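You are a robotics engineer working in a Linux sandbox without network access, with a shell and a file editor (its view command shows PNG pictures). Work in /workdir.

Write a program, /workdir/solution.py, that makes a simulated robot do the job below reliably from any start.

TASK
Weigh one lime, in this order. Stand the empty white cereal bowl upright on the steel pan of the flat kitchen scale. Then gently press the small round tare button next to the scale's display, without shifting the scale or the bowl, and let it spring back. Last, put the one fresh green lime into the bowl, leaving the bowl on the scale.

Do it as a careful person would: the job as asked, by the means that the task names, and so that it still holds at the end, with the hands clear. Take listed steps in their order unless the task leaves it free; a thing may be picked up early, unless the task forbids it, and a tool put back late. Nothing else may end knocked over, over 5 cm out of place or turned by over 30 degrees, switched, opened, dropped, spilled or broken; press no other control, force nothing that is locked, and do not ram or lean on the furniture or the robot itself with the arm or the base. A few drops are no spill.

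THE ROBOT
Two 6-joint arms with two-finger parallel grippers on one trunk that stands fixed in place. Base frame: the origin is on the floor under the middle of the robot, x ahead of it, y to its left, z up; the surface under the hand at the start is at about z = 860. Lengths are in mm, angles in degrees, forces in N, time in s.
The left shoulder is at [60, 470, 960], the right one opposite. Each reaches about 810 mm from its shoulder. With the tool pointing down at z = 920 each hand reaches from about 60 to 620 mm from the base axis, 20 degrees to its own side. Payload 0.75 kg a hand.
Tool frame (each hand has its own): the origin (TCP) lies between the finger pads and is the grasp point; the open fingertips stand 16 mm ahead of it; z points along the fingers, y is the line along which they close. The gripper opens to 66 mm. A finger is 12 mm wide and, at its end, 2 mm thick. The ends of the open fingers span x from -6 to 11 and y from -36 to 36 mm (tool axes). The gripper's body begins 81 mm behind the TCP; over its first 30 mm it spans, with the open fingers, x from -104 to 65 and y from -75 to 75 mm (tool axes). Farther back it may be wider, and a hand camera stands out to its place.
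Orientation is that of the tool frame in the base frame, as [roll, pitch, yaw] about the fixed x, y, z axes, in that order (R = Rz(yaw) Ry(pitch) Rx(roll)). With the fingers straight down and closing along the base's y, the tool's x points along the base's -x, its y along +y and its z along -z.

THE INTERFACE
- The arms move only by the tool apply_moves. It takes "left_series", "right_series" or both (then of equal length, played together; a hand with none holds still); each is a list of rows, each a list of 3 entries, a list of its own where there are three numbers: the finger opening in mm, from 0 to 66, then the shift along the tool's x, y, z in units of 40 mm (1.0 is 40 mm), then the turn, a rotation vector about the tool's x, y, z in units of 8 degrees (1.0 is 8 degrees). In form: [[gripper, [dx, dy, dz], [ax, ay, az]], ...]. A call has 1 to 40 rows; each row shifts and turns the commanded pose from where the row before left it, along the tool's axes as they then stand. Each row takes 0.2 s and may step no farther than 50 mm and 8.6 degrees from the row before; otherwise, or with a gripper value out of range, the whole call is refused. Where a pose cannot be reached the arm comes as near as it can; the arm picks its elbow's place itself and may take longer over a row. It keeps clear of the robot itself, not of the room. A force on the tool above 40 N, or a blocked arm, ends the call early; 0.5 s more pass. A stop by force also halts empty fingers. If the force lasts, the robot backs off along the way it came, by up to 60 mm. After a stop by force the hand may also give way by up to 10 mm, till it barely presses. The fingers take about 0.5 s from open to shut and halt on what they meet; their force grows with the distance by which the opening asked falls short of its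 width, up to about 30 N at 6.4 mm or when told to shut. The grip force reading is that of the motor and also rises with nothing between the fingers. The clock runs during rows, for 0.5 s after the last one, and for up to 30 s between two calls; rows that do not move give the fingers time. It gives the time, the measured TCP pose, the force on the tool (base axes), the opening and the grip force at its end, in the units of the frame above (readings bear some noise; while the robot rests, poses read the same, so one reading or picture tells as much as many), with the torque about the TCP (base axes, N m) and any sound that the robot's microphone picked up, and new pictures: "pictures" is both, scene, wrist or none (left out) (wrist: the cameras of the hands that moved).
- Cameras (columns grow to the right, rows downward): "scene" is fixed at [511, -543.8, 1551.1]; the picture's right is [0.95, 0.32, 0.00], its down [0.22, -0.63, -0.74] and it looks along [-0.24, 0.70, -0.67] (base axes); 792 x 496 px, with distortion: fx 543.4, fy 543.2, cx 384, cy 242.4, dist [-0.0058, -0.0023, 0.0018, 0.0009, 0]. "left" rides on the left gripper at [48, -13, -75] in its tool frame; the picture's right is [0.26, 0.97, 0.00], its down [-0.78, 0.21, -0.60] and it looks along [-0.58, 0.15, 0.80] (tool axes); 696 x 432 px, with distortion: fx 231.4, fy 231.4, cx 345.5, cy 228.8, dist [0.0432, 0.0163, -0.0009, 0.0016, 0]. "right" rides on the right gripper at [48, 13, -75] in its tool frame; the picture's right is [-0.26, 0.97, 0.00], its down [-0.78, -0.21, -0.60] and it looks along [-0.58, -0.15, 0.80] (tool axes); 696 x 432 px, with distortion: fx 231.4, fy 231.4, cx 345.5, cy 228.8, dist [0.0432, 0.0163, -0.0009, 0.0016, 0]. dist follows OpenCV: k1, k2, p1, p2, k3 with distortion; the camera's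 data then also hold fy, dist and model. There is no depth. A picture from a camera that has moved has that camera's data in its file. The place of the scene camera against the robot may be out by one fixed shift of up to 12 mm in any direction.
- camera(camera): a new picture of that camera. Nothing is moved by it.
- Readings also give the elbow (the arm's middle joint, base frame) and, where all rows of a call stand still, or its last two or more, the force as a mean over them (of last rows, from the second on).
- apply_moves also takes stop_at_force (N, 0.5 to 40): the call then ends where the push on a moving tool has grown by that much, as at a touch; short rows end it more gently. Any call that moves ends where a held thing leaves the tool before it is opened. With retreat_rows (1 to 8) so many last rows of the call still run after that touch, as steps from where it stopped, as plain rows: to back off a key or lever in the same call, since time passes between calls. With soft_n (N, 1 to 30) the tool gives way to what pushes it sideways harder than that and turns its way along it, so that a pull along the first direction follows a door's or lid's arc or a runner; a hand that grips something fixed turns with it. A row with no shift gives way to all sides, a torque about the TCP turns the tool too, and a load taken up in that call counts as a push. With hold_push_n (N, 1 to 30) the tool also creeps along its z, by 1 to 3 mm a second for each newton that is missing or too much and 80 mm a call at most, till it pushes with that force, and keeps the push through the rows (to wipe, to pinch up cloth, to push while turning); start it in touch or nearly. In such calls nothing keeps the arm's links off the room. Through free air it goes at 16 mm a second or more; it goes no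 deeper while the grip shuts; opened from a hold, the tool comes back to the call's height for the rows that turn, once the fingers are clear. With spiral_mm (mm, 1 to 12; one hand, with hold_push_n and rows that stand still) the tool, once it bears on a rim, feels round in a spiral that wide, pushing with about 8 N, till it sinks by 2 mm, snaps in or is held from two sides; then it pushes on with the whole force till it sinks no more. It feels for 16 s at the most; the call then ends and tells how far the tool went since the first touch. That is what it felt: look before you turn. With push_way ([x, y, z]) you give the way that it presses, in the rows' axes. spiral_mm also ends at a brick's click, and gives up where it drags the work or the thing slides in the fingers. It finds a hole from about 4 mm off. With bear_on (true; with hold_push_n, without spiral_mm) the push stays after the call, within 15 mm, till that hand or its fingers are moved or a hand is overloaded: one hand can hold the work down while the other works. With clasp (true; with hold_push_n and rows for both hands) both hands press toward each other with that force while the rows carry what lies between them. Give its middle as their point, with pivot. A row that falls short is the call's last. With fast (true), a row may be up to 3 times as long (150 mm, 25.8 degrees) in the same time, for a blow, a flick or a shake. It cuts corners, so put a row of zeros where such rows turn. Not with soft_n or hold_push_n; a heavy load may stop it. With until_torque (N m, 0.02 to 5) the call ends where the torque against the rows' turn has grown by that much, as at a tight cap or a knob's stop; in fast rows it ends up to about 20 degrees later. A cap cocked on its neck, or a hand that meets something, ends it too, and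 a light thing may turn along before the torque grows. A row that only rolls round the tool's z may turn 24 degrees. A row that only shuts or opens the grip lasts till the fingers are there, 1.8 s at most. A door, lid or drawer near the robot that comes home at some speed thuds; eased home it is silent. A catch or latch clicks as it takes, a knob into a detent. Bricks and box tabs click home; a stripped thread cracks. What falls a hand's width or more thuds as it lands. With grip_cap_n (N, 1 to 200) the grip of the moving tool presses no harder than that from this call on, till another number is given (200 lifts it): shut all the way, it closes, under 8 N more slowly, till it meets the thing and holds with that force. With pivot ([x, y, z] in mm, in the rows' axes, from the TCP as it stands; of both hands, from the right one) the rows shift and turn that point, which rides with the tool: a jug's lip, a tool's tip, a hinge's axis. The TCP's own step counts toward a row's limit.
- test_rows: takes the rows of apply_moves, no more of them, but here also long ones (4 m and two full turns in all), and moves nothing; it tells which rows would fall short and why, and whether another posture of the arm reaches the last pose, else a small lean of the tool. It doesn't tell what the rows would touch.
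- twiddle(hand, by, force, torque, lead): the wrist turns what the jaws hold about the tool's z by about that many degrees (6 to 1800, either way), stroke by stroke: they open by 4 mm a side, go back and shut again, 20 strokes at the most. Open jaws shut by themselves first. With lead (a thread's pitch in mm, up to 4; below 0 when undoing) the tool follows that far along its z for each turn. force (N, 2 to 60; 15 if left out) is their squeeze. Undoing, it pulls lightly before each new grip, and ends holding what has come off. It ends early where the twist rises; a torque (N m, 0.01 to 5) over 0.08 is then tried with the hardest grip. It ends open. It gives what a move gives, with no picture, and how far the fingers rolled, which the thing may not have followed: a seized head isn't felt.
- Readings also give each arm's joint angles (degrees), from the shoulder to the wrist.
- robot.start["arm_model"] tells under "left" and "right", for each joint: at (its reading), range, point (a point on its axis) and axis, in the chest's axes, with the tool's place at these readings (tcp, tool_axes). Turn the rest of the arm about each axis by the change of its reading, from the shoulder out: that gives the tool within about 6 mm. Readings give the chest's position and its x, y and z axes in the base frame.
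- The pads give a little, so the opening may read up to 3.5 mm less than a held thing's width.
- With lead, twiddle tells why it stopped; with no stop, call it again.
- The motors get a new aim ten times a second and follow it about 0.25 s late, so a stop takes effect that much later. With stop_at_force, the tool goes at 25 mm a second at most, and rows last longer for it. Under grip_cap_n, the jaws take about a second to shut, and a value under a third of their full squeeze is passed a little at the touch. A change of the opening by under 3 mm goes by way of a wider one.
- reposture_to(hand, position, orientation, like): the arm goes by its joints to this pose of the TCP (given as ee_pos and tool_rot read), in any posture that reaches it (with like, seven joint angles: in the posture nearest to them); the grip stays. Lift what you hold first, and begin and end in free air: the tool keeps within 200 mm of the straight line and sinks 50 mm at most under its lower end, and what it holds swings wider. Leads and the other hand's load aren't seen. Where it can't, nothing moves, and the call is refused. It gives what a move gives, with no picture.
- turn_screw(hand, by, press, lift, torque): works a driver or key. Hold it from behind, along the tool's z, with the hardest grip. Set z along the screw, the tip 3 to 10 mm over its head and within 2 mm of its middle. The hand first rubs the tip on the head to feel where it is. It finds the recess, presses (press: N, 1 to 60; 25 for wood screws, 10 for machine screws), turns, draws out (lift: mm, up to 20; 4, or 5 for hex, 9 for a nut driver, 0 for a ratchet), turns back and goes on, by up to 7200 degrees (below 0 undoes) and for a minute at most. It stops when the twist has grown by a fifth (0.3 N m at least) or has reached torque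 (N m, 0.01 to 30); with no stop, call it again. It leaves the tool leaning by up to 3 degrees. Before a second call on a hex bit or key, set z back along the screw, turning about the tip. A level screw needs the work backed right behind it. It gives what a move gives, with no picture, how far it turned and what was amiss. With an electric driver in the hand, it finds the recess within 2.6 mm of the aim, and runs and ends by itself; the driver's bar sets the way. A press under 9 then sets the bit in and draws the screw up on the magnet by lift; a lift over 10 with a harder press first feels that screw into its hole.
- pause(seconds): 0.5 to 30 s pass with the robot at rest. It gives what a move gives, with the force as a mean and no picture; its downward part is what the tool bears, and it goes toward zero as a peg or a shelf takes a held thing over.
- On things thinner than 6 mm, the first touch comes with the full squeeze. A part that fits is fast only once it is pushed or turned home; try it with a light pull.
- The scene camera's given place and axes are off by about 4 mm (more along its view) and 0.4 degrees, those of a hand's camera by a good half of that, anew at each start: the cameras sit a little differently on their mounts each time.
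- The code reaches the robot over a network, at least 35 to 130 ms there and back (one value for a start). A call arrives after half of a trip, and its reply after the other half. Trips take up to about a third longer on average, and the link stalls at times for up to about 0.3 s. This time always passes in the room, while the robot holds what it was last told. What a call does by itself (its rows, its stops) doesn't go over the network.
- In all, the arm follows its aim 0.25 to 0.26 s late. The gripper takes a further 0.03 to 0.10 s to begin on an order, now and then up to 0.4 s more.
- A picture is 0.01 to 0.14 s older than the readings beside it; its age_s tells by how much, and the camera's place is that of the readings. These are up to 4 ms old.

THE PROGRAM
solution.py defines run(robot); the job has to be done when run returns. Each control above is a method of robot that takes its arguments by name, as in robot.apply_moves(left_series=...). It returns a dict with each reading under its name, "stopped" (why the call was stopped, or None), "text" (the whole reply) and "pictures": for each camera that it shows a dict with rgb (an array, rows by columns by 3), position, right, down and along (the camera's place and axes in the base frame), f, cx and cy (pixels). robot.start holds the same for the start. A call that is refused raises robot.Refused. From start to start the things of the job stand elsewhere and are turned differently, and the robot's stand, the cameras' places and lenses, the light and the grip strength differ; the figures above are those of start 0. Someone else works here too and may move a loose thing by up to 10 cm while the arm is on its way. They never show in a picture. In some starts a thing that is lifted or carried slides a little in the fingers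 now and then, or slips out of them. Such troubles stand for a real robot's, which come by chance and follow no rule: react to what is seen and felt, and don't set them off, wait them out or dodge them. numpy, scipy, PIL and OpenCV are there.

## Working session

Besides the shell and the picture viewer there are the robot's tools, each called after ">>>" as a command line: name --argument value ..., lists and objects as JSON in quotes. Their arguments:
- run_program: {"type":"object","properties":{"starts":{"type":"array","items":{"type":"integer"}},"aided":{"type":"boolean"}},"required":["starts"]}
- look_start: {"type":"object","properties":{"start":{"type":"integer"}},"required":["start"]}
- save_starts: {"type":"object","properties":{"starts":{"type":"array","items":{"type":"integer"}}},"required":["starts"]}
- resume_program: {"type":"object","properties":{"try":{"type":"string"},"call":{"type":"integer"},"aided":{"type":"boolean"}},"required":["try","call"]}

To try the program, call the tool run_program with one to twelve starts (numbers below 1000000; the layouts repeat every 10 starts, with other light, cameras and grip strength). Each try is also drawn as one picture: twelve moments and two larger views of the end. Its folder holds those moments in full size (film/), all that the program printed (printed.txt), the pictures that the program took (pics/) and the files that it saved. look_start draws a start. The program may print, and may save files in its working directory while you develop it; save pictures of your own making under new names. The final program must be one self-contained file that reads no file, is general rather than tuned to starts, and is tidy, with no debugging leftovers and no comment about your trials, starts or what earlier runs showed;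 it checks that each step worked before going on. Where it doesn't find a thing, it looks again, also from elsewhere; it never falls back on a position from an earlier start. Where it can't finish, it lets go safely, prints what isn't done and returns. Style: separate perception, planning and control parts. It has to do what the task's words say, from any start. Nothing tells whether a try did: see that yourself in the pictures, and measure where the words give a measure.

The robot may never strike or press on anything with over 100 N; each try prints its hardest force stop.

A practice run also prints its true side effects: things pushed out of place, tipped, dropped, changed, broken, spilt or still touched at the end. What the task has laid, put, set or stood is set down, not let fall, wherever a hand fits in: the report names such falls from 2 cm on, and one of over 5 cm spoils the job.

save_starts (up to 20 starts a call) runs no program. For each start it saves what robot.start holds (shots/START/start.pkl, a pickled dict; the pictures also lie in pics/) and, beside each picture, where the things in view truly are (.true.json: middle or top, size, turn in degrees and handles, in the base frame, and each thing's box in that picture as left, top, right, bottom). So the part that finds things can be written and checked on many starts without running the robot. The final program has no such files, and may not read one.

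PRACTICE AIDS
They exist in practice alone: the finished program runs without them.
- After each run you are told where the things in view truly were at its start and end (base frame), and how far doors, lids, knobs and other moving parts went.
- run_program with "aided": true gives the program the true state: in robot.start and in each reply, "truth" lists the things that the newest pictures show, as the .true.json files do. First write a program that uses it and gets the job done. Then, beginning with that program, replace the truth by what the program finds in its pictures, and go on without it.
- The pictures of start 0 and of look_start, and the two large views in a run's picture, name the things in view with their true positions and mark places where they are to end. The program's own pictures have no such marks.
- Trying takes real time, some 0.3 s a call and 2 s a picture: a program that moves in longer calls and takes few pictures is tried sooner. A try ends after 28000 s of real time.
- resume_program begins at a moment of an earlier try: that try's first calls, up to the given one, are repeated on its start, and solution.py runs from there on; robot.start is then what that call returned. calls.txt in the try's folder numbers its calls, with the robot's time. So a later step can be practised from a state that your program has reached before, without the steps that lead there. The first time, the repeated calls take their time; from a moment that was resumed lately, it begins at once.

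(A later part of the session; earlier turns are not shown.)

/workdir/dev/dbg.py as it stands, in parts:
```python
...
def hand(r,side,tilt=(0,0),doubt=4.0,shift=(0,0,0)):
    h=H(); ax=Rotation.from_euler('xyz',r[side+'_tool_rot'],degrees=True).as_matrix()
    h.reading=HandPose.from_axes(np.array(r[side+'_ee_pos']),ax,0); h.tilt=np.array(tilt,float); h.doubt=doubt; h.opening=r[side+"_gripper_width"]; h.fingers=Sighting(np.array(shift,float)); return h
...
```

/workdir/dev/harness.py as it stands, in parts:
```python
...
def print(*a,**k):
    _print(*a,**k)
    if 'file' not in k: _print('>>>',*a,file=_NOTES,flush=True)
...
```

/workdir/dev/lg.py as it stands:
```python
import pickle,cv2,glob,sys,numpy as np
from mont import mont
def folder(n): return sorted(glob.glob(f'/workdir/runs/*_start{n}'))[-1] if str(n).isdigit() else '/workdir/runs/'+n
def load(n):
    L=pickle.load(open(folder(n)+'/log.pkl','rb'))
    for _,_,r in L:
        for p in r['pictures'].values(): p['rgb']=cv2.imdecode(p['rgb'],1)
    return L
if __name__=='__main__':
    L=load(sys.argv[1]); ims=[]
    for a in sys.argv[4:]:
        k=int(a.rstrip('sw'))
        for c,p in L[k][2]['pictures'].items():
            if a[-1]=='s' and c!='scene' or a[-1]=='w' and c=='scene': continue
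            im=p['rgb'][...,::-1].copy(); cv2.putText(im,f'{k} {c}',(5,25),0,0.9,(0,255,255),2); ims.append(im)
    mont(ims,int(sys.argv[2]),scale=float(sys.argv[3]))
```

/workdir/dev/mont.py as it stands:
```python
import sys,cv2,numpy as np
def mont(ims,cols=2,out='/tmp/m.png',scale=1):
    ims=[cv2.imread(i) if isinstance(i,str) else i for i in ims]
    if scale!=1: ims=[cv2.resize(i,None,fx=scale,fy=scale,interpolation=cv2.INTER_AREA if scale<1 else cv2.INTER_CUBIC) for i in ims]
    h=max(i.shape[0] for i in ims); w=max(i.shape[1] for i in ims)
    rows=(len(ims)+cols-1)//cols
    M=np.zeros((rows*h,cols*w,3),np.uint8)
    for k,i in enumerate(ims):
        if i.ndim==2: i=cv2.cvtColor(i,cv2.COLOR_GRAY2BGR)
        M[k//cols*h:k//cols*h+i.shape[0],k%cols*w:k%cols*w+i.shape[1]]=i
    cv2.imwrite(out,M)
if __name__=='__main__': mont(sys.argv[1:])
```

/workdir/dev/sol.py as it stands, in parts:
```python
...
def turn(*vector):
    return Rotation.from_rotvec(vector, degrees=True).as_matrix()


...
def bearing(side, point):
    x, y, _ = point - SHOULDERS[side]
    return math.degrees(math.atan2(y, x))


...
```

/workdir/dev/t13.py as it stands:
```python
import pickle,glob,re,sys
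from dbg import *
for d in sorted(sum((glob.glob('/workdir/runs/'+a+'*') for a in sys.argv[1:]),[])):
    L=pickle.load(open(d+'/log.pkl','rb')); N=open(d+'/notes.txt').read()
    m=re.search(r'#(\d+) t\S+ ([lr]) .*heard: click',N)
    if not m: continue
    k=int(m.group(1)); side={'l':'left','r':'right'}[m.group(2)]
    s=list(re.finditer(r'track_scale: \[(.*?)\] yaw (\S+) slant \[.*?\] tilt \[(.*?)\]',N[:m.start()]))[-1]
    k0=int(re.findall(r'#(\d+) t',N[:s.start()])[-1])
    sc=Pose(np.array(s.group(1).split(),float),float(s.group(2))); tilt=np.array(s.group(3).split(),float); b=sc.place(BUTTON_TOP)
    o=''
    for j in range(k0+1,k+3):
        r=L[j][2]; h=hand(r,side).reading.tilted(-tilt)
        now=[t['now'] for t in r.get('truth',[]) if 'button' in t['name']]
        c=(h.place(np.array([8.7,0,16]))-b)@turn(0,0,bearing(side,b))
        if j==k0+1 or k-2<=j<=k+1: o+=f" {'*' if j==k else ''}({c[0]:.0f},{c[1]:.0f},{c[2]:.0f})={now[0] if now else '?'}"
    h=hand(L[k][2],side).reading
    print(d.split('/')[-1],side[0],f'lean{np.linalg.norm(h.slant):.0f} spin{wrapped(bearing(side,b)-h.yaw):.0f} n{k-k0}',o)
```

```bash
cd /workdir/dev; python an.py 017; python t13.py 017; cat > t21.py <<'EOF'
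# lime relative to the bowl just before release; bowl grip depth
import pickle,glob,sys
from dbg import *
E=[]
for d in sorted(sum((glob.glob('/workdir/runs/'+a+'*') for a in sys.argv[1:]),[])):
    L=pickle.load(open(d+'/log.pkl','rb')); T={}; hist=[]
    for n,kw,r in L:
        T=dict(T); T.update({t['name']:np.array(t['centre']) for t in r.get('truth',[])}); hist.append(T)
    for i,(n,kw,r) in enumerate(L[1:],1):
        for h in ('left','right'):
            if h+'_series' in kw and 50<kw[h+'_series'][0][0]<60 and 35<L[i-1][2].get(h+'_gripper_width',0)<50:
                b=hist[i-1]['cereal bowl']; c=(hist[i-1]['lime']-b)@turn(0,0,bearing(h,b)); lean=np.linalg.norm(hand(r,h).reading.slant)
                print(d.split('/')[-1],h[0],f'lean {lean:.0f}',c,'->',(hist[-1]['lime']-b)@turn(0,0,bearing(h,b)),'bowl moved',hist[-1]['cereal bowl']-b)
EOF
python t21.py 017
```

```text
017_start17 lgrip9 fall1 rgrip43 fall4 off[-1.  5.] shift0 tilt0 F28 0.91 0.90 0.98 1.00 0.90 None: [] ['True'] lean ['24'] ['click'] []
017_start57 lgrip9 fall1 rgrip43 fall5 off[ 1. -6.] shift0 tilt0 F29 0.91 0.91 1.00 0.95 0.90 None: [] ['True'] lean ['24'] ['click'] []
017_start74 lgrip9 fall0 rgrip44 fall3 off[-1.  5.] shift0 tilt0 F31 0.91 0.97 0.95 0.80 0.91 None: [] ['True'] lean ['27'] ['click'] []
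017_start75 lgrip10 fall0 rgrip42 fall5 off[-1.  3.] shift0 tilt0 F32 0.86 0.91 0.97 0.98 0.91 None: [] ['True'] lean ['33'] ['click'] []
017_start76 lgrip10 fall1 rgrip42 fall1 off[-3.  5.] shift0 tilt0 F29 0.94 0.93 1.00 0.82 0.90 None: [] ['True'] lean ['23'] ['click'] []
017_start77 lgrip9 fall0 rgrip44 fall5 off[ 2. -3.] shift0 tilt0 F29 0.90 0.89 0.98 1.00 0.92 None: [] ['True'] lean ['23'] ['click'] []
017_start78 lgrip10 fall1 rgrip42 fall13 off[-6. -8.] shift0 tilt0 F35 0.76 0.93 0.88 0.82 0.91 None: [] ['True'] lean ['37'] ['click'] []
017_start79 lgrip10 fall1 rgrip41 fall3 off[ 1. -3.] shift0 tilt0 F29 0.94 0.90 0.97 1.00 0.97 None: [] ['True'] lean ['22'] ['click'] []
017_start80 lgrip11 fall1 rgrip45 fall14 off[-7. -6.] shift0 tilt0 F36 0.93 0.91 0.98 1.00 0.95 None: [] ['True'] lean ['40'] ['click'] []
017_start81 lgrip9 fall0 rgrip43 fall2 off[2. 5.] shift0 tilt0 F28 0.92 0.91 0.98 0.92 0.92 None: [] ['True'] lean ['23'] ['click'] []
017_start82 lgrip9 fall1 rgrip42 fall5 off[ 2. -2.] shift0 tilt0 F28 0.90 0.90 0.95 0.87 0.91 None: [] ['True'] lean ['22'] ['click'] []
017_start83 lgrip10 fall0 lgrip43 fall4 off[ 1. -3.] shift0 tilt0 F34 0.92 0.92 0.93 0.67 0.92 None: [] ['True'] lean ['31'] ['click'] []
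017_start17 r lean23 spin-1 n8  (-7,-0,4)=-0.0 (-1,1,-1)=-0.0 (-1,0,-2)=0.3 *(-1,1,-3)=1.0 (-1,0,-4)=2.0
017_start57 r lean22 spin-0 n7  (-8,0,4)=-0.0 (1,0,2)=-0.0 (0,0,-0)=0.2 *(0,0,-2)=1.7 (0,0,-2)=2.0
017_start74 r lean21 spin-0 n10  (-6,-1,5)=-0.0 (-2,-0,-1)=-0.0 (-1,-0,-3)=0.5 *(-1,-0,-4)=1.5 (-1,-0,-5)=2.0
017_start75 r lean21 spin0 n8  (-5,1,8)=-0.0 (-0,1,0)=-0.0 (-0,1,-1)=0.2 *(-1,1,-3)=2.0 (-0,1,-3)=2.0
017_start76 r lean20 spin0 n7  (-7,1,4)=-0.0 (-0,-1,0)=-0.0 (-1,-1,-1)=0.0 *(-0,-1,-2)=0.8 (0,-1,-3)=2.0
017_start77 r lean23 spin-0 n8  (-8,0,5)=-0.0 (-1,0,-1)=-0.0 (-1,0,-1)=0.2 *(-1,0,-2)=1.3 (-1,0,-3)=2.0
017_start78 r lean19 spin-0 n1  *(-5,1,6)=1.9 (-3,1,6)=2.0
017_start79 r lean23 spin-0 n8  (-6,-0,4)=-0.0 (-1,-1,-1)=-0.0 (-0,-1,-2)=0.1 *(-0,-1,-3)=1.2 (-0,-1,-4)=2.0
017_start80 r lean18 spin-1 n9  (-1,0,8)=-0.0 (-2,0,-1)=0.3 (-1,0,-1)=0.7 *(-1,0,-3)=2.0 (-1,0,-3)=2.0
017_start81 r lean25 spin0 n8  (-6,-0,5)=-0.0 (-1,-0,-0)=-0.0 (-1,-0,-1)=-0.0 *(-1,-0,-2)=0.9 (-1,-1,-4)=2.0
017_start82 r lean22 spin0 n9  (-6,1,5)=-0.0 (-2,-0,-1)=-0.0 (-1,-1,-2)=0.5 *(-1,-1,-3)=1.3 (-1,-1,-5)=2.0
017_start83 r lean23 spin-0 n9  (-6,0,4)=-0.0 (-1,-1,-3)=-0.0 (-2,-0,-5)=0.7 *(-2,-1,-6)=1.8 (-1,-1,-6)=2.0Traceback (most recent call last):
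  File "/workdir/dev/t21.py", line 8, in <module>
    T=dict(T); T.update({t['name']:np.array(t['centre']) for t in r.get('truth',[])}); hist.append(T)
                                            ~^^^^^^^^^^
KeyError: 'centre'
```

```bash
cd /workdir/dev && ls && wc -l sol.py && cat sol.py | sed -n 1,420p
```

```text
an.py
ba.py
base.py
build.sh
cal.py
cams.pkl
cams.py
clr.py
dbg.py
e1.py
e2.py
e3.py
e4.py
ed.py
fing.py
fs.py
geo.py
harness.py
kin.py
lg.py
mont.py
nt.sh
p1.py
p10.py
p2.py
p3.py
p4.py
p5.py
p6.py
p7.py
p8.py
p9.py
prof.py
sol.py
sol_v10.py
sol_v11.py
sol_v12.py
sol_v13.py
sol_v14.py
sol_v6.py
sol_v7.py
sol_v8.py
sol_v9.py
t1.py
t10.py
t11.py
t11s.py
t12.py
t13.py
t14.py
t15.py
t16.py
t17.py
t18.py
t19.py
t2.py
t20.py
t21.py
t3.py
t4.py
t5.py
t6.py
t7.py
t8.py
t9.py
tr.py
v0.py
x1.py
x2.py
1165 sol.py
"""Weighs a lime: stands the bowl on the scale, presses tare, and lays the lime in the bowl.

The scene camera finds the things and tells which step is due; the hand cameras guide each approach.
Lengths are in mm and angles in degrees, in the robot's base frame.
"""
import copy
import itertools
import math
from dataclasses import dataclass, field, replace

import cv2
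import numpy as np
from scipy.spatial.transform import Rotation

# ----------------------------------------------------------------------------------------------------
# Shapes and geometry
# ----------------------------------------------------------------------------------------------------

UP = np.array([0.0, 0.0, 1.0])
STAR = np.vstack([np.eye(3), -np.eye(3)])
COUNTER_Z = 860.0
WORK_CENTRE = np.array([450.0, 0.0, COUNTER_Z])
WORK_RADIUS = 420.0

# The scale's origin is the middle of its top; x points away from the display.
SCALE_HALF = (110.0, 85.0)
SCALE_HEIGHT = 18.0
SCALE_CORNER = 21.0
PAN_CENTRE = np.array([18.0, 0.0, 0.0])
DISPLAY_CENTRE = np.array([-86.0, 0.0, 0.0])
DISPLAY_HALF = (12.0, 30.0)
ZERO_TEXT_WIDTH = 31.0
BUTTON_TOP = np.array([-86.0, -55.0, 3.0])
BUTTON_RADIUS = 9.0

# The bowl's origin is the middle of its rim; its wall is given as (radius, height).
BOWL_RADIUS = 74.5
BOWL_HEIGHT = 68.0
BOWL_WALL = np.array([(75, 0), (73, -10), (70, -20), (65.5, -30), (59.5, -40), (51, -50), (39, -60), (33, -68)])
WALL_SLOPE = 22.5

LIME_RADII = np.array([28.5, 24.0, 23.5])
LIME_DEPTH_IN_BOWL = 37.0

# Points of the hand are in the tool frame; a finger's y counts outward from its pad.
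SHOULDERS = {"left": np.array([60.0, 470.0, 960.0]), "right": np.array([60.0, -470.0, 960.0])}
WRIST = np.array([0.0, 0.0, -200.0])
FINGERS_DOWN = np.diag([-1.0, 1.0, -1.0])
FULL_OPENING = 66.0
FINGER_IN_VIEW = np.array([(11, 0, 16), (-6, 0, 16), (11, 3, 16), (-6, 3, 16), (22, 0, -35), (22, 23, -35),
                           (25, 24, -45), (25, 0, -45), (20, 24, -58), (-6, 0, -40), (-6, 0, -70)], float)
FINGER_EDGES = np.array([[(-1.9, 0, 16), (8.7, 0, 16)], [(8.7, 0.6, 16), (19.4, 18.5, -32)],
                         [(-1.9, 0, 16), (-12.6, 2, -32)], [(8.7, 0, 16), (19.4, 2, -32)],
                         [(3.4, 0.8, -3.5), (-3.7, 2, -32)], [(3.4, 0.8, -3.5), (10.5, 2, -32)]])


def turn(*vector):
    return Rotation.from_rotvec(vector, degrees=True).as_matrix()


def unit(v):
    return v / np.maximum(np.linalg.norm(v, axis=-1, keepdims=True), 1e-9)


def level(heading):
    angle = np.radians(heading)
    return np.stack([np.cos(angle), np.sin(angle), np.zeros_like(angle)], -1)


def gap(a, b):
    """The level distance between two points."""
    return float(np.linalg.norm((a - b)[:2]))


def wrapped(angle, period=360.0):
    return (angle + period / 2) % period - period / 2


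@dataclass
class Pose:
    """A frame, turned by yaw about the vertical and then by slant, a rotation vector about a level axis."""
    position: np.ndarray
    yaw: float = 0.0
    slant: np.ndarray = field(default_factory=lambda: np.zeros(2))

    @property
    def axes(self):
        return turn(*self.slant, 0) @ turn(0, 0, self.yaw)

    def place(self, local):
        return local @ self.axes.T + self.position

    def local(self, points):
        return (points - self.position) @ self.axes

    def shifted(self, by):
        return replace(self, position=self.position + by)

    def at_height(self, height):
        return self.shifted((height - self.position[2]) * UP)


class HandPose(Pose):
    """A tool frame; with no slant the fingers point straight down."""

    @classmethod
    def from_axes(cls, position, axes, near_yaw):
        upright = axes @ FINGERS_DOWN
        slant = math.degrees(math.acos(min(upright[2, 2], 1.0))) * unit(np.cross(UP, upright[:, 2]))
        ahead = turn(*slant).T @ upright[:, 0]
        yaw = near_yaw + wrapped(math.degrees(math.atan2(ahead[1], ahead[0])) - near_yaw)
        return cls(position, yaw, slant[:2])

    @property
    def axes(self):
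        return super().axes @ FINGERS_DOWN

    def backed(self, distance):
        return self.shifted(-distance * self.axes[:, 2])

    def tilted(self, tilt):
        return HandPose.from_axes(self.position, turn(*tilt, 0) @ self.axes, self.yaw)

    def toward(self, other, share):
        pairs = ((self.position, other.position), (self.yaw, other.yaw), (self.slant, other.slant))
        return HandPose(*(a + share * (b - a) for a, b in pairs))


def on_both_fingers(points, opening):
    return [(points + [0, opening / 2, 0]) * [1, side, 1] for side in (-1, 1)]


def over_scale(point, scale):
    return bool(np.all(np.abs(scale.local(point)[:2]) < SCALE_HALF))


# ----------------------------------------------------------------------------------------------------
# Perception
# ----------------------------------------------------------------------------------------------------

TILT_DOUBT = 4.0
GOOD_SUPPORT = 0.92


@dataclass
class Sighting(Pose):
    """A thing's pose in a view, with the hand's tilt that goes with it.

    seen is the share of its outline that is in view, support the share of that which lies on edges.
    """
    tilt: np.ndarray = field(default_factory=lambda: np.zeros(2))
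    support: float = 0.0
    seen: float = 0.0

    @property
    def merit(self):
        return (self.support - 0.4) * self.seen


def sample(image, uv):
    """Bilinear samples of an image at pixel positions of shape (rows, columns, 2); zero outside."""
    uv = uv.astype(np.float32)
    return cv2.remap(image, uv[..., 0], uv[..., 1], cv2.INTER_LINEAR)


class View:
    """A picture with its camera.

    A hand is truly tilted some degrees against its reading. Things are placed in a frame that is level
    and agrees with the reading at the TCP; that tilt is fitted along with their poses.
    """

    def __init__(self, picture, hand=None):
        self.rgb = picture["rgb"][..., :3].astype(np.float32) / 255
        self.lab = cv2.cvtColor(cv2.GaussianBlur(self.rgb, (0, 0), 0.7), cv2.COLOR_RGB2Lab)
        self.glare = cv2.erode((self.rgb.min(-1) > 0.94).astype(np.float32), np.ones((5, 5)))
        self.free = np.ones(self.rgb.shape[:2], np.float32)
        self.origin = np.array(picture["position"], float)
        self.axes = Rotation.from_matrix(np.transpose([picture[k] for k in ("right", "down", "along")])).as_matrix()
        self.focal = np.array([picture["f"], picture.get("fy", picture["f"])], float)
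        self.centre = np.array([picture["cx"], picture["cy"]], float)
        self.dist = np.array(picture.get("dist", np.zeros(5)), float)
        self.pivot, self.tilt, self.tilt_doubts = self.origin, np.zeros(2), [0.01]
        if hand is not None:
            self.origin -= hand.reading.axes @ hand.fingers.position
            self.pivot, self.tilt = hand.reading.position, hand.tilt
            self.tilt_doubts = sorted({hand.doubt, TILT_DOUBT})
            for finger in on_both_fingers(FINGER_IN_VIEW, hand.opening):
                uv = self._pixels(hand.reading.place(finger))
                self._hide(np.vstack([uv, uv + [0, 600]]))

    def _hide(self, uv, margin=8):
        hull = cv2.convexHull(np.clip(uv, -3000, 3000).astype(np.int32))
        cv2.fillConvexPoly(self.free, hull, 0)
        cv2.polylines(self.free, [hull], True, 0, 2 * margin)

    def _pixels(self, points):
        q = (points - self.origin) @ self.axes
        xy = q[..., :2] / np.maximum(q[..., 2:], 1.0)
        xy = xy * np.minimum(1.0, 2.5 / np.maximum(np.linalg.norm(xy, axis=-1, keepdims=True), 1e-9))
        x, y = xy[..., 0], xy[..., 1]
        k1, k2, p1, p2, k3 = self.dist
        r2 = x * x + y * y
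        gain = 1 + r2 * (k1 + r2 * (k2 + r2 * k3))
        bent = np.stack([x * gain + 2 * p1 * x * y + p2 * (r2 + 2 * x * x),
                         y * gain + 2 * p2 * x * y + p1 * (r2 + 2 * y * y)], -1)
        return bent * self.focal + self.centre

    @property
    def eye(self):
        return (self.origin - self.pivot) @ turn(*self.tilt, 0) + self.pivot

    def project(self, points, tilt=None):
        tilt = self.tilt if tilt is None else tilt
        return self._pixels((points - self.pivot) @ turn(*tilt, 0).T + self.pivot)

    def point_at(self, pixel, height):
        """Where the ray of a pixel comes down to a height."""
        bent = ((np.array(pixel) - self.centre) / self.focal).reshape(1, 1, 2)
        ray = self.axes @ np.append(cv2.undistortPoints(bent, np.eye(3), self.dist), 1) @ turn(*self.tilt, 0)
        return self.eye + ray * (height - self.eye[2]) / min(ray[2], -0.01)

    def pixels_per_mm(self, points):
        return self.focal[0] / np.maximum((points - self.origin) @ self.axes[:, 2], 30.0)

    def shows(self, uv):
        return sample(self.free, uv) > 0.99

    def without(self, *bodies):
        """This view with the hull of each set of points masked out."""
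        other = copy.copy(self)
        other.free = self.free.copy()
        for points in bodies:
            other._hide(self.project(points), margin=3)
        return other


# An outline is a function of the eye's place in the thing's frame; it gives edge points and their tangents.

def rounded_box(centre, half, radius, step):
    points, tangents = [], []
    for quarter, signs in enumerate([(1, 1), (-1, 1), (-1, -1), (1, -1)]):
        corner = centre + np.append(np.subtract(half, radius) * signs, 0)
        arc = round(radius * math.pi / 2 / step)
        for angle in 90 * (quarter + (np.arange(arc) + 0.5) / max(arc, 1)):
            points.append(corner + radius * level(angle))
            tangents.append(level(angle + 90))
        length = 2 * (half[quarter % 2] - radius)
        straight = round(length / step)
        for run_length in length * (np.arange(straight) + 0.5) / max(straight, 1):
            tangents.append(level(90.0 * quarter + 180))
            points.append(corner + radius * level(90.0 * quarter + 90) + run_length * tangents[-1])
    return np.array([points, tangents])


SCALE_EDGES = np.hstack([rounded_box(-1.5 * UP, SCALE_HALF, SCALE_CORNER, 5.0),
                         rounded_box(DISPLAY_CENTRE, DISPLAY_HALF, 0.0, 3.0),
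                         rounded_box(BUTTON_TOP - 1.5 * UP, (BUTTON_RADIUS,) * 2, BUTTON_RADIUS, 2.0)])
BOWL_RIM = rounded_box(np.zeros(3), (BOWL_RADIUS,) * 2, BOWL_RADIUS, 4.0)
BOWL_SURFACE = np.vstack([radius * level(np.arange(0.0, 360, 15)) + height * UP for radius, height in BOWL_WALL])


def scale_outline(_eye):
    return SCALE_EDGES


def bowl_outline(_eye):
    return BOWL_RIM


def lime_outline(eye):
    """The silhouette of an ellipsoid: that of a unit sphere, stretched."""
    eye = eye / LIME_RADII
    near = 1 / max(eye @ eye, 1.1)
    across = np.linalg.svd(eye[None])[2][1:]
    angles = np.arange(0.0, 360, 6)
    points = near * eye + math.sqrt(1 - near) * level(angles)[:, :2] @ across
    return points * LIME_RADII, unit(level(angles + 90)[:, :2] @ across * LIME_RADII)


def find_edges(view, uv, normals, reach):
    """The offset along each normal to the likeliest edge, and that edge's contrast."""
    offsets = np.arange(-reach - 1, reach + 1.25, 0.5)
    line = uv[:, None] + normals[:, None] * offsets[:, None]
    along = normals[:, None, ::-1] * [-1, 1]
    before, on, after = (sample(view.lab, line + k * along) for k in (-1.5, 0, 1.5))
    profile = (before + on + after) / 3
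    across = np.linalg.norm(profile[:, 4:] - profile[:, :-4], axis=-1) / 2
    sideways = np.linalg.norm(after - before, axis=-1)[:, 2:-2] / 3
    clear = view.shows(line)
    contrast = np.maximum(across - sideways, 0) * (clear[:, 4:] & clear[:, :-4])
    offsets = offsets[2:-2]
    padded = np.pad(contrast, ((0, 0), (1, 1)), constant_values=np.inf)
    peaks = (contrast >= padded[:, :-2]) & (contrast >= padded[:, 2:])
    best = (peaks * np.sqrt(contrast) * np.exp(-0.5 * (offsets / reach) ** 2)).argmax(1)
    rows = np.arange(len(uv))
    low, mid, high = (contrast[rows, np.clip(best + k, 0, len(offsets) - 1)] for k in (-1, 0, 1))
    shift = 0.25 * (high - low) / np.maximum(2 * mid - low - high, 1e-3)
    return offsets[best] + np.clip(shift, -0.25, 0.25), mid * peaks[rows, best]


def fit_outline(view, outline, guess, reach, height_doubt, yaw_doubt, tilt_doubt):
    """Draws an outline onto the picture's edges, starting reach pixels wide and narrowing down."""
    def pose(v):
        return Pose(v[:3], v[3], v[4:6])

    def pixels(v, local):
        return view.project(pose(v).place(local), v[6:])

    v = anchor = np.r_[guess.position, guess.yaw, guess.slant, view.tilt]
    slant_doubt = 6.0 if np.linalg.norm(guess.slant) > 1 else 0.01
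    stiffness = np.array([50, 50, height_doubt, yaw_doubt, slant_doubt, slant_doubt, tilt_doubt, tilt_doubt]) ** -2.0
    for width in np.geomspace(reach, 2.5, 5):
        points, tangents = outline(pose(v).local(view.eye))
        slack = 0.6 * view.pixels_per_mm(pose(v).place(points))
        uv = pixels(v, points)
        normals = unit(pixels(v, points + 0.5 * tangents) - uv)[:, ::-1] * [-1, 1]
        offset, contrast = find_edges(view, uv, normals, width + np.median(slack))
        target = uv + offset[:, None] * normals
        trust = 0.1 * np.clip(contrast / 3.0, 0, 1) ** 2
        for _ in range(3):
            now = pixels(v, points)
            miss = np.sum((target - now) * normals, 1)
            slope = np.stack([np.sum((pixels(v + 0.05 * e, points) - now) * normals, 1) / 0.05 for e in np.eye(8)], 1)
            weight = trust / (1 + (miss / (0.3 * width + 0.5 * slack)) ** 2) ** 2
            v = v + np.linalg.solve(slope.T @ (slope * weight[:, None]) + np.diag(stiffness),
                                    slope.T @ (weight * miss) + stiffness * (anchor - v))
    uv = pixels(v, points)[None]
    visible = (view.shows(uv) & (sample(view.glare, uv) < 0.5))[0]
    hits = visible & (np.abs(miss) < 1.1 + slack) & (contrast > 1.0)
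    return Sighting(v[:3], v[3], v[4:6], v[6:], hits.sum() / max(visible.sum(), 1), visible.mean())


def laid_flat(view, plane, half, cell):
    """The picture laid onto the xy plane of a pose: its colours, which cells are seen, and their places."""
    xs, ys = (np.arange(-h, h + cell / 2, cell) for h in half)
    grid = plane.place(np.stack(np.broadcast_arrays(xs[:, None], ys[None, :], 0.0), -1))
    uv = view.project(grid)
    return sample(view.lab, uv), view.shows(uv), grid


def search_outline(view, outline, around, radius, yaws):
    """The best few poses for a flat outline within radius of a pose, by matching edge directions."""
    points, tangents = outline(1000 * UP)
    cell = 2.0 if radius < 100 else 3.0
    middle = math.ceil(np.linalg.norm(points, axis=1).max() / cell) + 1
    flat, valid, grid = laid_flat(view, Pose(around.position, 0, around.slant), [radius + middle * cell] * 2, cell)
    gx, gy = np.gradient(cv2.GaussianBlur(flat, (0, 0), 0.8), axis=(0, 1))
    doubled = np.sum((gx + 1j * gy) ** 2, -1) * cv2.erode(valid.astype(np.uint8), np.ones((5, 5)))
    doubled /= np.abs(doubled) + 3.0 ** 2
    fields = [cv2.GaussianBlur(part.astype(np.float32), (0, 0), 1.2) for part in (doubled.real, doubled.imag)]
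    best, best_yaw = np.full(valid.shape, -1.0), np.zeros(valid.shape)
    for yaw in yaws:
        cells = np.rint((points @ turn(0, 0, -yaw))[:, :2] / cell).astype(int) + middle
        wanted = -(tangents @ turn(0, 0, -yaw) @ [1, 1j, 0]) ** 2 / len(points)
        score = 0
        for image, values in zip(fields, (wanted.real, wanted.imag)):
            kernel = np.zeros((2 * middle + 1,) * 2, np.float32)
            np.add.at(kernel, tuple(cells.T), values)
            score = score + cv2.filter2D(image, -1, kernel, borderType=cv2.BORDER_CONSTANT)
        best_yaw[score > best] = yaw
        best = np.maximum(best, score)
    best[np.linalg.norm(grid - around.position, axis=-1) > radius] = -1
    found = []
    for _ in range(3):
        peak = np.unravel_index(best.argmax(), best.shape)
        found.append(Pose(grid[peak], best_yaw[peak], around.slant))
        best[np.linalg.norm(grid - grid[peak], axis=-1) < 10] = -1
    return found


def best_of(sightings, support=0.68, seen=0.27):
    good = [s for s in sightings if s is not None and s.support >= support and s.seen >= seen]
    return max(good, key=lambda s: s.merit, default=None)


def first_good(sightings):
    """The first sighting that fits well, or else the best; a later one has to be clearly better."""
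    best = None
    for sighting in sightings:
        if sighting and (best is None or sighting.merit > 1.08 * best.merit):
            best = sighting
        if best and best.support > GOOD_SUPPORT:
            break
    return best


def match(view, outline, around, radius, yaws=(0.0,)):
    """The sighting of a flat outline within radius of a pose, or None; a poor fit frees the hand's tilt."""
    reach = np.clip(3 + 4 * view.pixels_per_mm(around.position), 6, 12)
    guesses = search_outline(view, outline, around, radius, yaws)

    def best_fit(tilt_doubt):
        fits = (fit_outline(view, outline, guess, reach, 8.0, 10.0 if len(yaws) > 1 else 0.01, tilt_doubt)
                for guess in guesses)
        return best_of(f for f in fits if abs(f.position[2] - around.position[2]) < 28 and np.linalg.norm(f.tilt) < 10)

    return first_good(map(best_fit, view.tilt_doubts))


def match_near(view, outline, last, radius, yaws=(0.0,)):
    """As match, and also above and below the last sighting while the fit is poor."""
    return first_good(match(view, outline, last.shifted(rise * UP), radius, yaws) for rise in (0, -14, 14))


def find_fingers(picture, hand):
    """The shift, in the tool frame, at which the fingers show: the camera sits off its given place by as much."""
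    view = View(picture)
    starts, ends = np.vstack(on_both_fingers(FINGER_EDGES, hand.opening)).swapaxes(0, 1) @ hand.reading.axes.T
    edges = np.linspace(starts, ends, 14)[1:-1].reshape(-1, 3), np.tile(unit(ends - starts), (12, 1))
    guesses = hand.reading.place(np.array(list(itertools.product((-4, 0, 4), repeat=3))))
    fingers = best_of(fit_outline(view, lambda _eye: edges, Pose(guess), 10.0, 50.0, 0.01, 0.01) for guess in guesses)
    return fingers and replace(fingers, position=hand.reading.local(fingers.position))


def track_scale(view, last, radius=60, twist=9):
    return match_near(view, scale_outline, last, radius, last.yaw + np.arange(-twist, twist + 1, 3))


def track_bowl(view, last):
```

```bash
cd /workdir/dev && cat sol.py | sed -n 420,800p
```

```text
def track_bowl(view, last):
    return match_near(view, bowl_outline, last, 90)


def track_bowl_past_lime(view, last):
    """As track_bowl, for a hand that holds the lime."""
    return track_bowl(view.without(view.pivot + 36 * STAR), last)


def find_carried_bowl(view, expected, heading):
    """The bowl in the fingers, put at its expected height; it may droop on its far side, along the heading."""
    droops = (Pose(expected.position - 1.3 * droop * UP, 0, droop * level(heading + 90)[:2]) for droop in (2, 11, 20))
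    bowl = best_of(match(view, bowl_outline, around, 50) for around in droops)
    return bowl and replace(bowl, position=view.point_at(view.project(bowl.position), expected.position[2]))


def find_scale(view, last):
    everywhere = Pose(WORK_CENTRE + SCALE_HEIGHT * UP)
    return last and track_scale(view, last) or match(view, scale_outline, everywhere, WORK_RADIUS, range(-180, 180, 4))


def find_bowl(view):
    """The bowl's rim: upright on the counter or the scale, or else leaning between the two."""
    def search(rise, slant):
        return match(view, bowl_outline, Pose(WORK_CENTRE + (BOWL_HEIGHT + rise) * UP, 0, slant), WORK_RADIUS)

    upright = best_of(search(rise, np.zeros(2)) for rise in (0, SCALE_HEIGHT))
    if upright and upright.support > 0.8:
        return upright
    slants = (lean * level(way)[:2] for lean in (13, 24) for way in np.arange(0.0, 360, 40))
    leaning = best_of((search(SCALE_HEIGHT / 2, slant) for slant in slants), 0.8)
    return leaning if leaning and np.linalg.norm(leaning.slant) > 6 else upright


def find_scale_and_bowl(view, last_scale):
    """Both sightings, either of which may be None; the scale levels the view and settles the bowl's distance."""
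    bowl = find_bowl(view)
    scale = find_scale(view.without(bowl.place(BOWL_SURFACE)) if bowl else view, last_scale)
    if scale:
        view.tilt = scale.tilt
    if scale and bowl and np.linalg.norm(bowl.slant) < 1:
        pixel, rim_z = view.project(bowl.position, bowl.tilt), scale.position[2] + BOWL_HEIGHT
        on_scale = view.point_at(pixel, rim_z)
        bowl.position = on_scale if over_scale(on_scale, scale) else view.point_at(pixel, rim_z - SCALE_HEIGHT)
    return scale, bowl


def lime_patches(view):
    """The middle pixels of the strongly yellow-green patches; fainter ones are reflections."""
    hue, saturation, value = cv2.split(cv2.cvtColor(cv2.GaussianBlur(view.rgb, (0, 0), 0.8), cv2.COLOR_RGB2HSV))
    chroma = saturation * value * ((hue > 52) & (hue < 92) & (saturation > 0.3))
    mask = cv2.morphologyEx((chroma > 0.13).astype(np.uint8), cv2.MORPH_OPEN, np.ones((3, 3)))
    _, labels, stats, _ = cv2.connectedComponentsWithStats(mask)
    areas = stats[1:, cv2.CC_STAT_AREA]
    patches = [labels == 1 + k for k in np.argsort(-areas)[:4] if areas[k] >= 60]
    strengths = [np.percentile(chroma[patch], 85) for patch in patches]
    return [cv2.minEnclosingCircle(np.argwhere(patch & (chroma > 0.5 * strength))[:, ::-1].copy())[0]
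            for patch, strength in zip(patches, strengths) if strength > max(0.19, 0.6 * max(strengths))]


def match_lime(view, guesses):
    fits = [fit_outline(view, lime_outline, Pose(guess, yaw), 3 + 7 * view.pixels_per_mm(guess), 4.0, 60.0, 0.01)
            for guess in guesses for yaw in (0.0, 60.0, 120.0)]
    return best_of(fits, support=0.6, seen=0.4)


def track_lime(view, last):
    guesses = (view.point_at(pixel, last.position[2]) for pixel in lime_patches(view))
    return match_lime(view, [guess for guess in guesses if gap(guess, last.position) < 130])


def find_lime(view, scale, bowl):
    """The lime where it rests: in the bowl, on the scale or on the counter."""
    def resting_place(pixel):
        if gap(view.point_at(pixel, bowl.position[2]), bowl.position) < BOWL_RADIUS:
            return view.point_at(pixel, bowl.position[2] - LIME_DEPTH_IN_BOWL)
        on_scale = view.point_at(pixel, scale.position[2] + LIME_RADII[2])
        return on_scale if over_scale(on_scale, scale) else view.point_at(pixel, on_scale[2] - SCALE_HEIGHT)

    guesses = map(resting_place, lime_patches(view))
    return match_lime(view, [guess for guess in guesses if gap(guess, WORK_CENTRE) < 1.4 * WORK_RADIUS])


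def reads_zero(view, scale):
    """Whether the display's text is as short as a lone zero with its unit; None where it can't be read."""
    cell = 0.5
    display = Pose(scale.place(DISPLAY_CENTRE), scale.yaw)
    flat, valid, _ = laid_flat(view, display, np.subtract(DISPLAY_HALF, 2.5), cell)
    light = flat[..., 0]
    paper, ink = np.percentile(light, [80, 3])
    columns = np.flatnonzero((light < (paper + ink) / 2).sum(0) >= 3)
    if valid.mean() < 0.9 or paper - ink < 15 or len(columns) < 10:
        return None
    return bool(np.ptp(columns) * cell < 1.2 * ZERO_TEXT_WIDTH)


# ----------------------------------------------------------------------------------------------------
# Planning
# ----------------------------------------------------------------------------------------------------

EASY_STRETCH = 588.0
FULL_STRETCH = 599.0
MAX_SPIN = 160.0
FULL_ROLL = 167.0
TCP = np.zeros(3)
LIME_IN_HAND = np.array([3.0, 0.0, 6.0])
PAD_CENTRE = np.array([5.0, 0.0, 0.0])
RIM_GRIP_RADIUS = 70.0
RIM_GRIP_DEPTH = 20.0
RIM_OPENING = 56.0
BOWL_CARRY_HEIGHT = 66.0
BOWL_HOVER_HEIGHT = 42.0
LIME_CARRY_HEIGHT = 62.0
RELEASE_OPENING = 54.0


def bearing(side, point):
    x, y, _ = point - SHOULDERS[side]
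    return math.degrees(math.atan2(y, x))


def outward(side):
    return 1 if side == "left" else -1


def reaching(side, target, held, lean, spin, swing=0.0):
    """The pose that brings the tool point held to the target, the fingers leaning away from the shoulder.

    With no spin the camera is on the shoulder's side; swing turns the whole hand about the vertical.
    """
    heading = bearing(side, target) + swing
    pose = HandPose(np.zeros(3), heading - spin, lean * level(heading - 90)[:2])
    return pose.shifted(target - pose.place(held))


def stretch(hand, pose):
    return np.linalg.norm(pose.tilted(hand.tilt).place(WRIST) - SHOULDERS[hand.side])


def reachable(hand, pose):
    """Whether the arm stays well bent; a stretched arm's friction reads as force, so lean is spent first."""
    return stretch(hand, pose) <= hand.stretch_limit - np.interp(np.linalg.norm(pose.slant), (20, 38), (20, 0))


def within_reach(side, pose):
    """The pose, drawn in and rolled back as far as the arm's length and the wrist's end stops ask."""
    offset = pose.place(WRIST) - SHOULDERS[side]
    excess = math.hypot(*offset[:2]) - math.sqrt(max(FULL_STRETCH ** 2 - offset[2] ** 2, 0))
    heading = bearing(side, pose.place(WRIST))
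    yaw = heading + np.clip(pose.yaw - heading, -FULL_ROLL, FULL_ROLL)
    return replace(pose, yaw=yaw).shifted(-max(excess, 0) * unit(offset * [1, 1, 0]))


def best_side(*needs):
    """The arm with the least far to reach, for (point, extra length that its pose asks) pairs."""
    return min(SHOULDERS, key=lambda side: max(gap(point, SHOULDERS[side]) + extra for point, extra in needs))


def parking_pose(side):
    """Drawn back behind the counter's edge, out of the other arm's way and the scene camera's view."""
    return HandPose(np.array([150.0, 235.0 * outward(side), 1120.0]), -115.0 * outward(side))


def lookout_poses(side):
    places = (((330, 160), 0), ((400, 20), 0), ((380, 300), 40), ((330, 160), -70), ((330, 160), 70))
    return [reaching(side, np.array([x, y * outward(side), 1090.0]), TCP, 10, spin * outward(side))
            for (x, y), spin in places]


def hand_points(opening):
    """Points on the fingers, the camera and the face of the gripper's body."""
    sections = np.array([[(x, side * (opening / 2 + y), z) for x in xs for y in (0, thickness) for side in (-1, 1)]
                         for z, xs, thickness in ((16, (-4, 10), 2), (-55, (-13, 32), 26), (-81, (-20, 32), 42))])
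    fingers = [np.linspace(sections[0], sections[1], 10), np.linspace(sections[1], sections[2], 4)]
    camera = [(x, y, -66) for x in (42, 60) for y in (-22, 0, 22)]
    body = [(x, y, -81) for x in np.linspace(-104, 65, 9) for y in np.linspace(-75, 75, 8)]
    return np.vstack([*np.concatenate(fingers), camera, body])


def room_to_bowl(points, bowl):
    local = bowl.local(points)
    wall = np.concatenate([np.linspace(a, b, 3) for a, b in zip(BOWL_WALL, BOWL_WALL[1:])])
    return np.linalg.norm(np.c_[np.hypot(local[:, 0], local[:, 1]), local[:, 2]][:, None] - wall, axis=-1).min()


def room_to_scale(points, scale):
    local = scale.local(points)
    return np.linalg.norm(np.maximum(np.c_[np.abs(local[:, :2]) - SCALE_HALF, local[:, 2]], 0), axis=1).min()


def swept(pose, points):
    """The hand's points along the last stretch of its way in."""
    return np.vstack([pose.backed(distance).place(points) for distance in (0, 20, 45)])


def best_option(options):
    """The pose of the best (merit, pose) pair, or None."""
    return max(options, key=lambda option: option[0], default=(0, None))[1]


def rim_grip(side, bowl, around=0.0):
    """The fingers astride the bowl's wall and along it, so many degrees around from the shoulder's side."""
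    heading = bearing(side, bowl.position) + around
    upright = HandPose(np.zeros(3), heading - 90 * outward(side), WALL_SLOPE * level(heading - 90)[:2])
    tipped = Pose(bowl.position, 0, bowl.slant)
    axes = tipped.axes @ upright.axes
    target = tipped.place(-RIM_GRIP_RADIUS * level(heading) - RIM_GRIP_DEPTH * UP)
    return HandPose.from_axes(target - axes @ PAD_CENTRE, axes, upright.yaw)


def bowl_in_hand(hand):
    """Where a rim grip holds the bowl's middle, and the heading from the fingers to it."""
    pose = hand.reading.tilted(-hand.tilt)
    heading = pose.yaw + 90 * outward(hand.side)
    return Pose(pose.place(PAD_CENTRE) + RIM_GRIP_RADIUS * level(heading) + RIM_GRIP_DEPTH * UP), heading


def plan_bowl_grip(hand, bowl, scale):
    """A rim grip on the shoulder's side, or farther around where the hand has no room there."""
    points, options = hand_points(RIM_OPENING), []
    for around in (0, -20, 20, -40, 40, -60, 60):
        pose = rim_grip(hand.side, bowl, around)
        if stretch(hand, pose) <= EASY_STRETCH:
            way = swept(pose, points)
            room = min(room_to_scale(way, scale), way[:, 2].min() - scale.position[2] + SCALE_HEIGHT)
            options.append((min(room, 14) - abs(around) / 8, pose))
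    return best_option(options)


def lime_side(lime, goal):
    return best_side((lime.position, 80), (goal, 0))


def bowl_place(scale, lime):
    """The pan's middle, or a little short of it where the lime's arm would have far to reach."""
    place = scale.place(PAN_CENTRE) + BOWL_HEIGHT * UP
    if lime:
        side = lime_side(lime, place)
        place = place - np.clip(gap(place, SHOULDERS[side]) - 670, 0, 11) * level(bearing(side, place))
    return Pose(place)


def plan_bowl_carry(start, goal):
    """Level and well clear of the scale's edge, then down a little over the pan."""
    past_edge = start.toward(goal, 0.6).at_height(goal.position[2] + BOWL_CARRY_HEIGHT)
    return past_edge, goal.shifted(BOWL_HOVER_HEIGHT * UP)


def plan_press(hand, scale, bowl):
    """The shut fingertips on the button, with the display in view and the hand clear of the bowl."""
    points, options = hand_points(0), []
    for lean in (22, 12, 30, 38, 46):
        for spin in (0, -40, 40, -80, 80):
            tip = np.array([3 + 4 * math.cos(math.radians(spin)), 0, 16])
            pose = reaching(hand.side, scale.place(BUTTON_TOP), tip, lean, spin)
            if reachable(hand, pose):
                room = room_to_bowl(swept(pose, points), bowl)
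                options.append((min(room, 18) - abs(spin) / 10 - abs(lean - 22) / 4, pose))
    return best_option(options)


def plan_lime_grip(hand, lime, scale, bowl):
    """A grip across the lime's short side that keeps the hand off the scale, the bowl and the ground."""
    points, options = hand_points(FULL_OPENING), []
    heading = bearing(hand.side, lime.position)
    for lean in (8, 0, 16, 24, 32, 40):
        for twist in np.arange(-180.0, 180, 15):
            spin = wrapped(heading - lime.yaw + twist)
            pose = reaching(hand.side, lime.position, LIME_IN_HAND, lean, spin)
            pose = pose.shifted(max(lime.position[2] - LIME_RADII[2] + 9 - pose.place(points)[:, 2].min(), 0) * UP)
            if abs(spin) <= MAX_SPIN and reachable(hand, pose):
                way = swept(pose, points)
                room = min(room_to_bowl(way, bowl), room_to_scale(way, scale))
                lifted = pose.place(LIME_IN_HAND)[2] - lime.position[2]
                bother = abs(wrapped(twist, 180)) / 8 + abs(lean - 8) / 8 + abs(pose.yaw - hand.reading.yaw) / 60
                options.append((min(room, 20) - bother - lifted, pose))
    return best_option(options)


def plan_lime_release(hand, bowl):
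    """The lime just over the bowl's floor, the hand as upright as its reach allows.

    The fingers' slim side is turned to the near rim; a swing keeps the wrist's roll off its end stop.
    """
    points = hand_points(RELEASE_OPENING)
    way = math.copysign(1, bearing(hand.side, hand.reading.position) - hand.reading.yaw)
    floor = bowl.position + 6 * level(bearing(hand.side, bowl.position)) - LIME_DEPTH_IN_BOWL * UP
    for height in range(6, 16):
        target = floor + height * UP
        poses = (reaching(hand.side, target, LIME_IN_HAND, lean, 180 * way, 10 * way) for lean in range(18, 50))
        pose = next((pose for pose in poses if reachable(hand, pose)), None)
        if pose is None or room_to_bowl(pose.place(points), bowl) > 15:
            break
    return pose


def plan_lime_carry(grip, entry, bowl):
    """Low over the counter while the hand turns, and up only just short of the bowl."""
    low = grip.position[2] + LIME_CARRY_HEIGHT
    share = np.clip((gap(grip.position, bowl.position) - 150) / max(gap(grip.position, entry.position), 1), 0, 1)
    if share == 0:
        return (grip.at_height(entry.position[2] + 20),)
    near = replace(grip.toward(entry, share), yaw=entry.yaw)
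    return grip.at_height(low), near.at_height(low), near.at_height(entry.position[2] + 15)


def stands_on_pan(bowl, scale, tolerance):
    return gap(bowl.position, scale.place(PAN_CENTRE)) < tolerance and np.linalg.norm(bowl.slant) < 6


def lies_in(lime, bowl):
    return lime is not None and gap(lime.position, bowl.position) < 62 and lime.position[2] < bowl.position[2]


# ----------------------------------------------------------------------------------------------------
# Control
# ----------------------------------------------------------------------------------------------------

MAX_ROWS = 40
JOINT_SLACK = 28.0
FREE_LAG = 5.0
EMPTY_OPENING = 1.2
CLEAR_Z = 1030.0
LAG_LOW, LAG_HIGH = np.array([-11.0, -11.0, -38.0]), np.array([11.0, 11.0, 18.0])


class Setback(Exception):
    """Something went wrong that another attempt may mend."""


class Arm:
    """One arm. Its rows step a commanded pose, the aim, which the soft joints trail; so that aim is tracked."""

    def __init__(self, robot, side):
        self.robot, self.side = robot, side
        self.tilt, self.doubt = np.zeros(2), TILT_DOUBT
        self.fingers = Sighting(np.zeros(3))
        self.stretch_limit = EASY_STRETCH
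        self.taken_from, self.held_width = None, 0.0
        self._take(robot.start, bearing(side, np.array(robot.start[side + "_ee_pos"])))
        self.aim, self.grip = self.reading, min(max(self.opening, 0.0), FULL_OPENING)
        self._calibrate_camera()

    def _take(self, reply, near_yaw):
        axes = Rotation.from_euler("xyz", reply[self.side + "_tool_rot"], degrees=True).as_matrix()
        self.reading = HandPose.from_axes(np.array(reply[self.side + "_ee_pos"], float), axes, near_yaw)
        self.opening = reply[self.side + "_gripper_width"]
        self.reply = reply

    def _calibrate_camera(self):
        """Keeps the best sighting of the open fingers, until one is good."""
        picture = self.reply["pictures"].get(self.side)
        if picture and self.opening > 50 and not self.holding and self.fingers.support < 0.85:
            self.fingers = best_of((self.fingers, find_fingers(picture, self))) or self.fingers

    def _row(self, before, after):
        shift = before.local(after.position) / 40
        twist = Rotation.from_matrix(before.axes.T @ after.axes).as_rotvec(degrees=True) / 8
        return [float(self.grip), shift.tolist(), twist.tolist()]

    def _follow(self, aims, step=25.0, rest=0, pictures="none"):
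        path = [self.aim]
        for aim in aims:
            start = path[-1]
            angle = math.hypot(aim.yaw - start.yaw, np.linalg.norm(aim.slant - start.slant))
            count = max(1, math.ceil(np.linalg.norm(aim.position - start.position) / step), math.ceil(angle / 7))
            path += [within_reach(self.side, start.toward(aim, (k + 1) / count)) for k in range(count)]
        path += [path[-1]] * rest
        for first in range(0, len(path) - 1, MAX_ROWS):
            part = path[first:first + MAX_ROWS + 1]
            rows = [self._row(before, after) for before, after in zip(part, part[1:])]
            shown = pictures if first + MAX_ROWS + 1 >= len(path) else "none"
            reply = self.robot.apply_moves(**{self.side + "_series": rows}, pictures=shown)
            halt = reply["stopped"] or ("out of reach" if "out of reach" in reply["text"] else None)
            self._take(reply, bearing(self.side, part[-1].position) if halt else part[-1].yaw)
            lag = self.reading.position - part[-1].position
            self.aim = self.reading if halt else part[-1].shifted(lag - np.clip(lag, LAG_LOW, LAG_HIGH))
            if self.taken_from is not None and not self.holding:
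                self.taken_from = None
                raise Setback(f"the {self.side} hand lost what it held")
            if halt:
```

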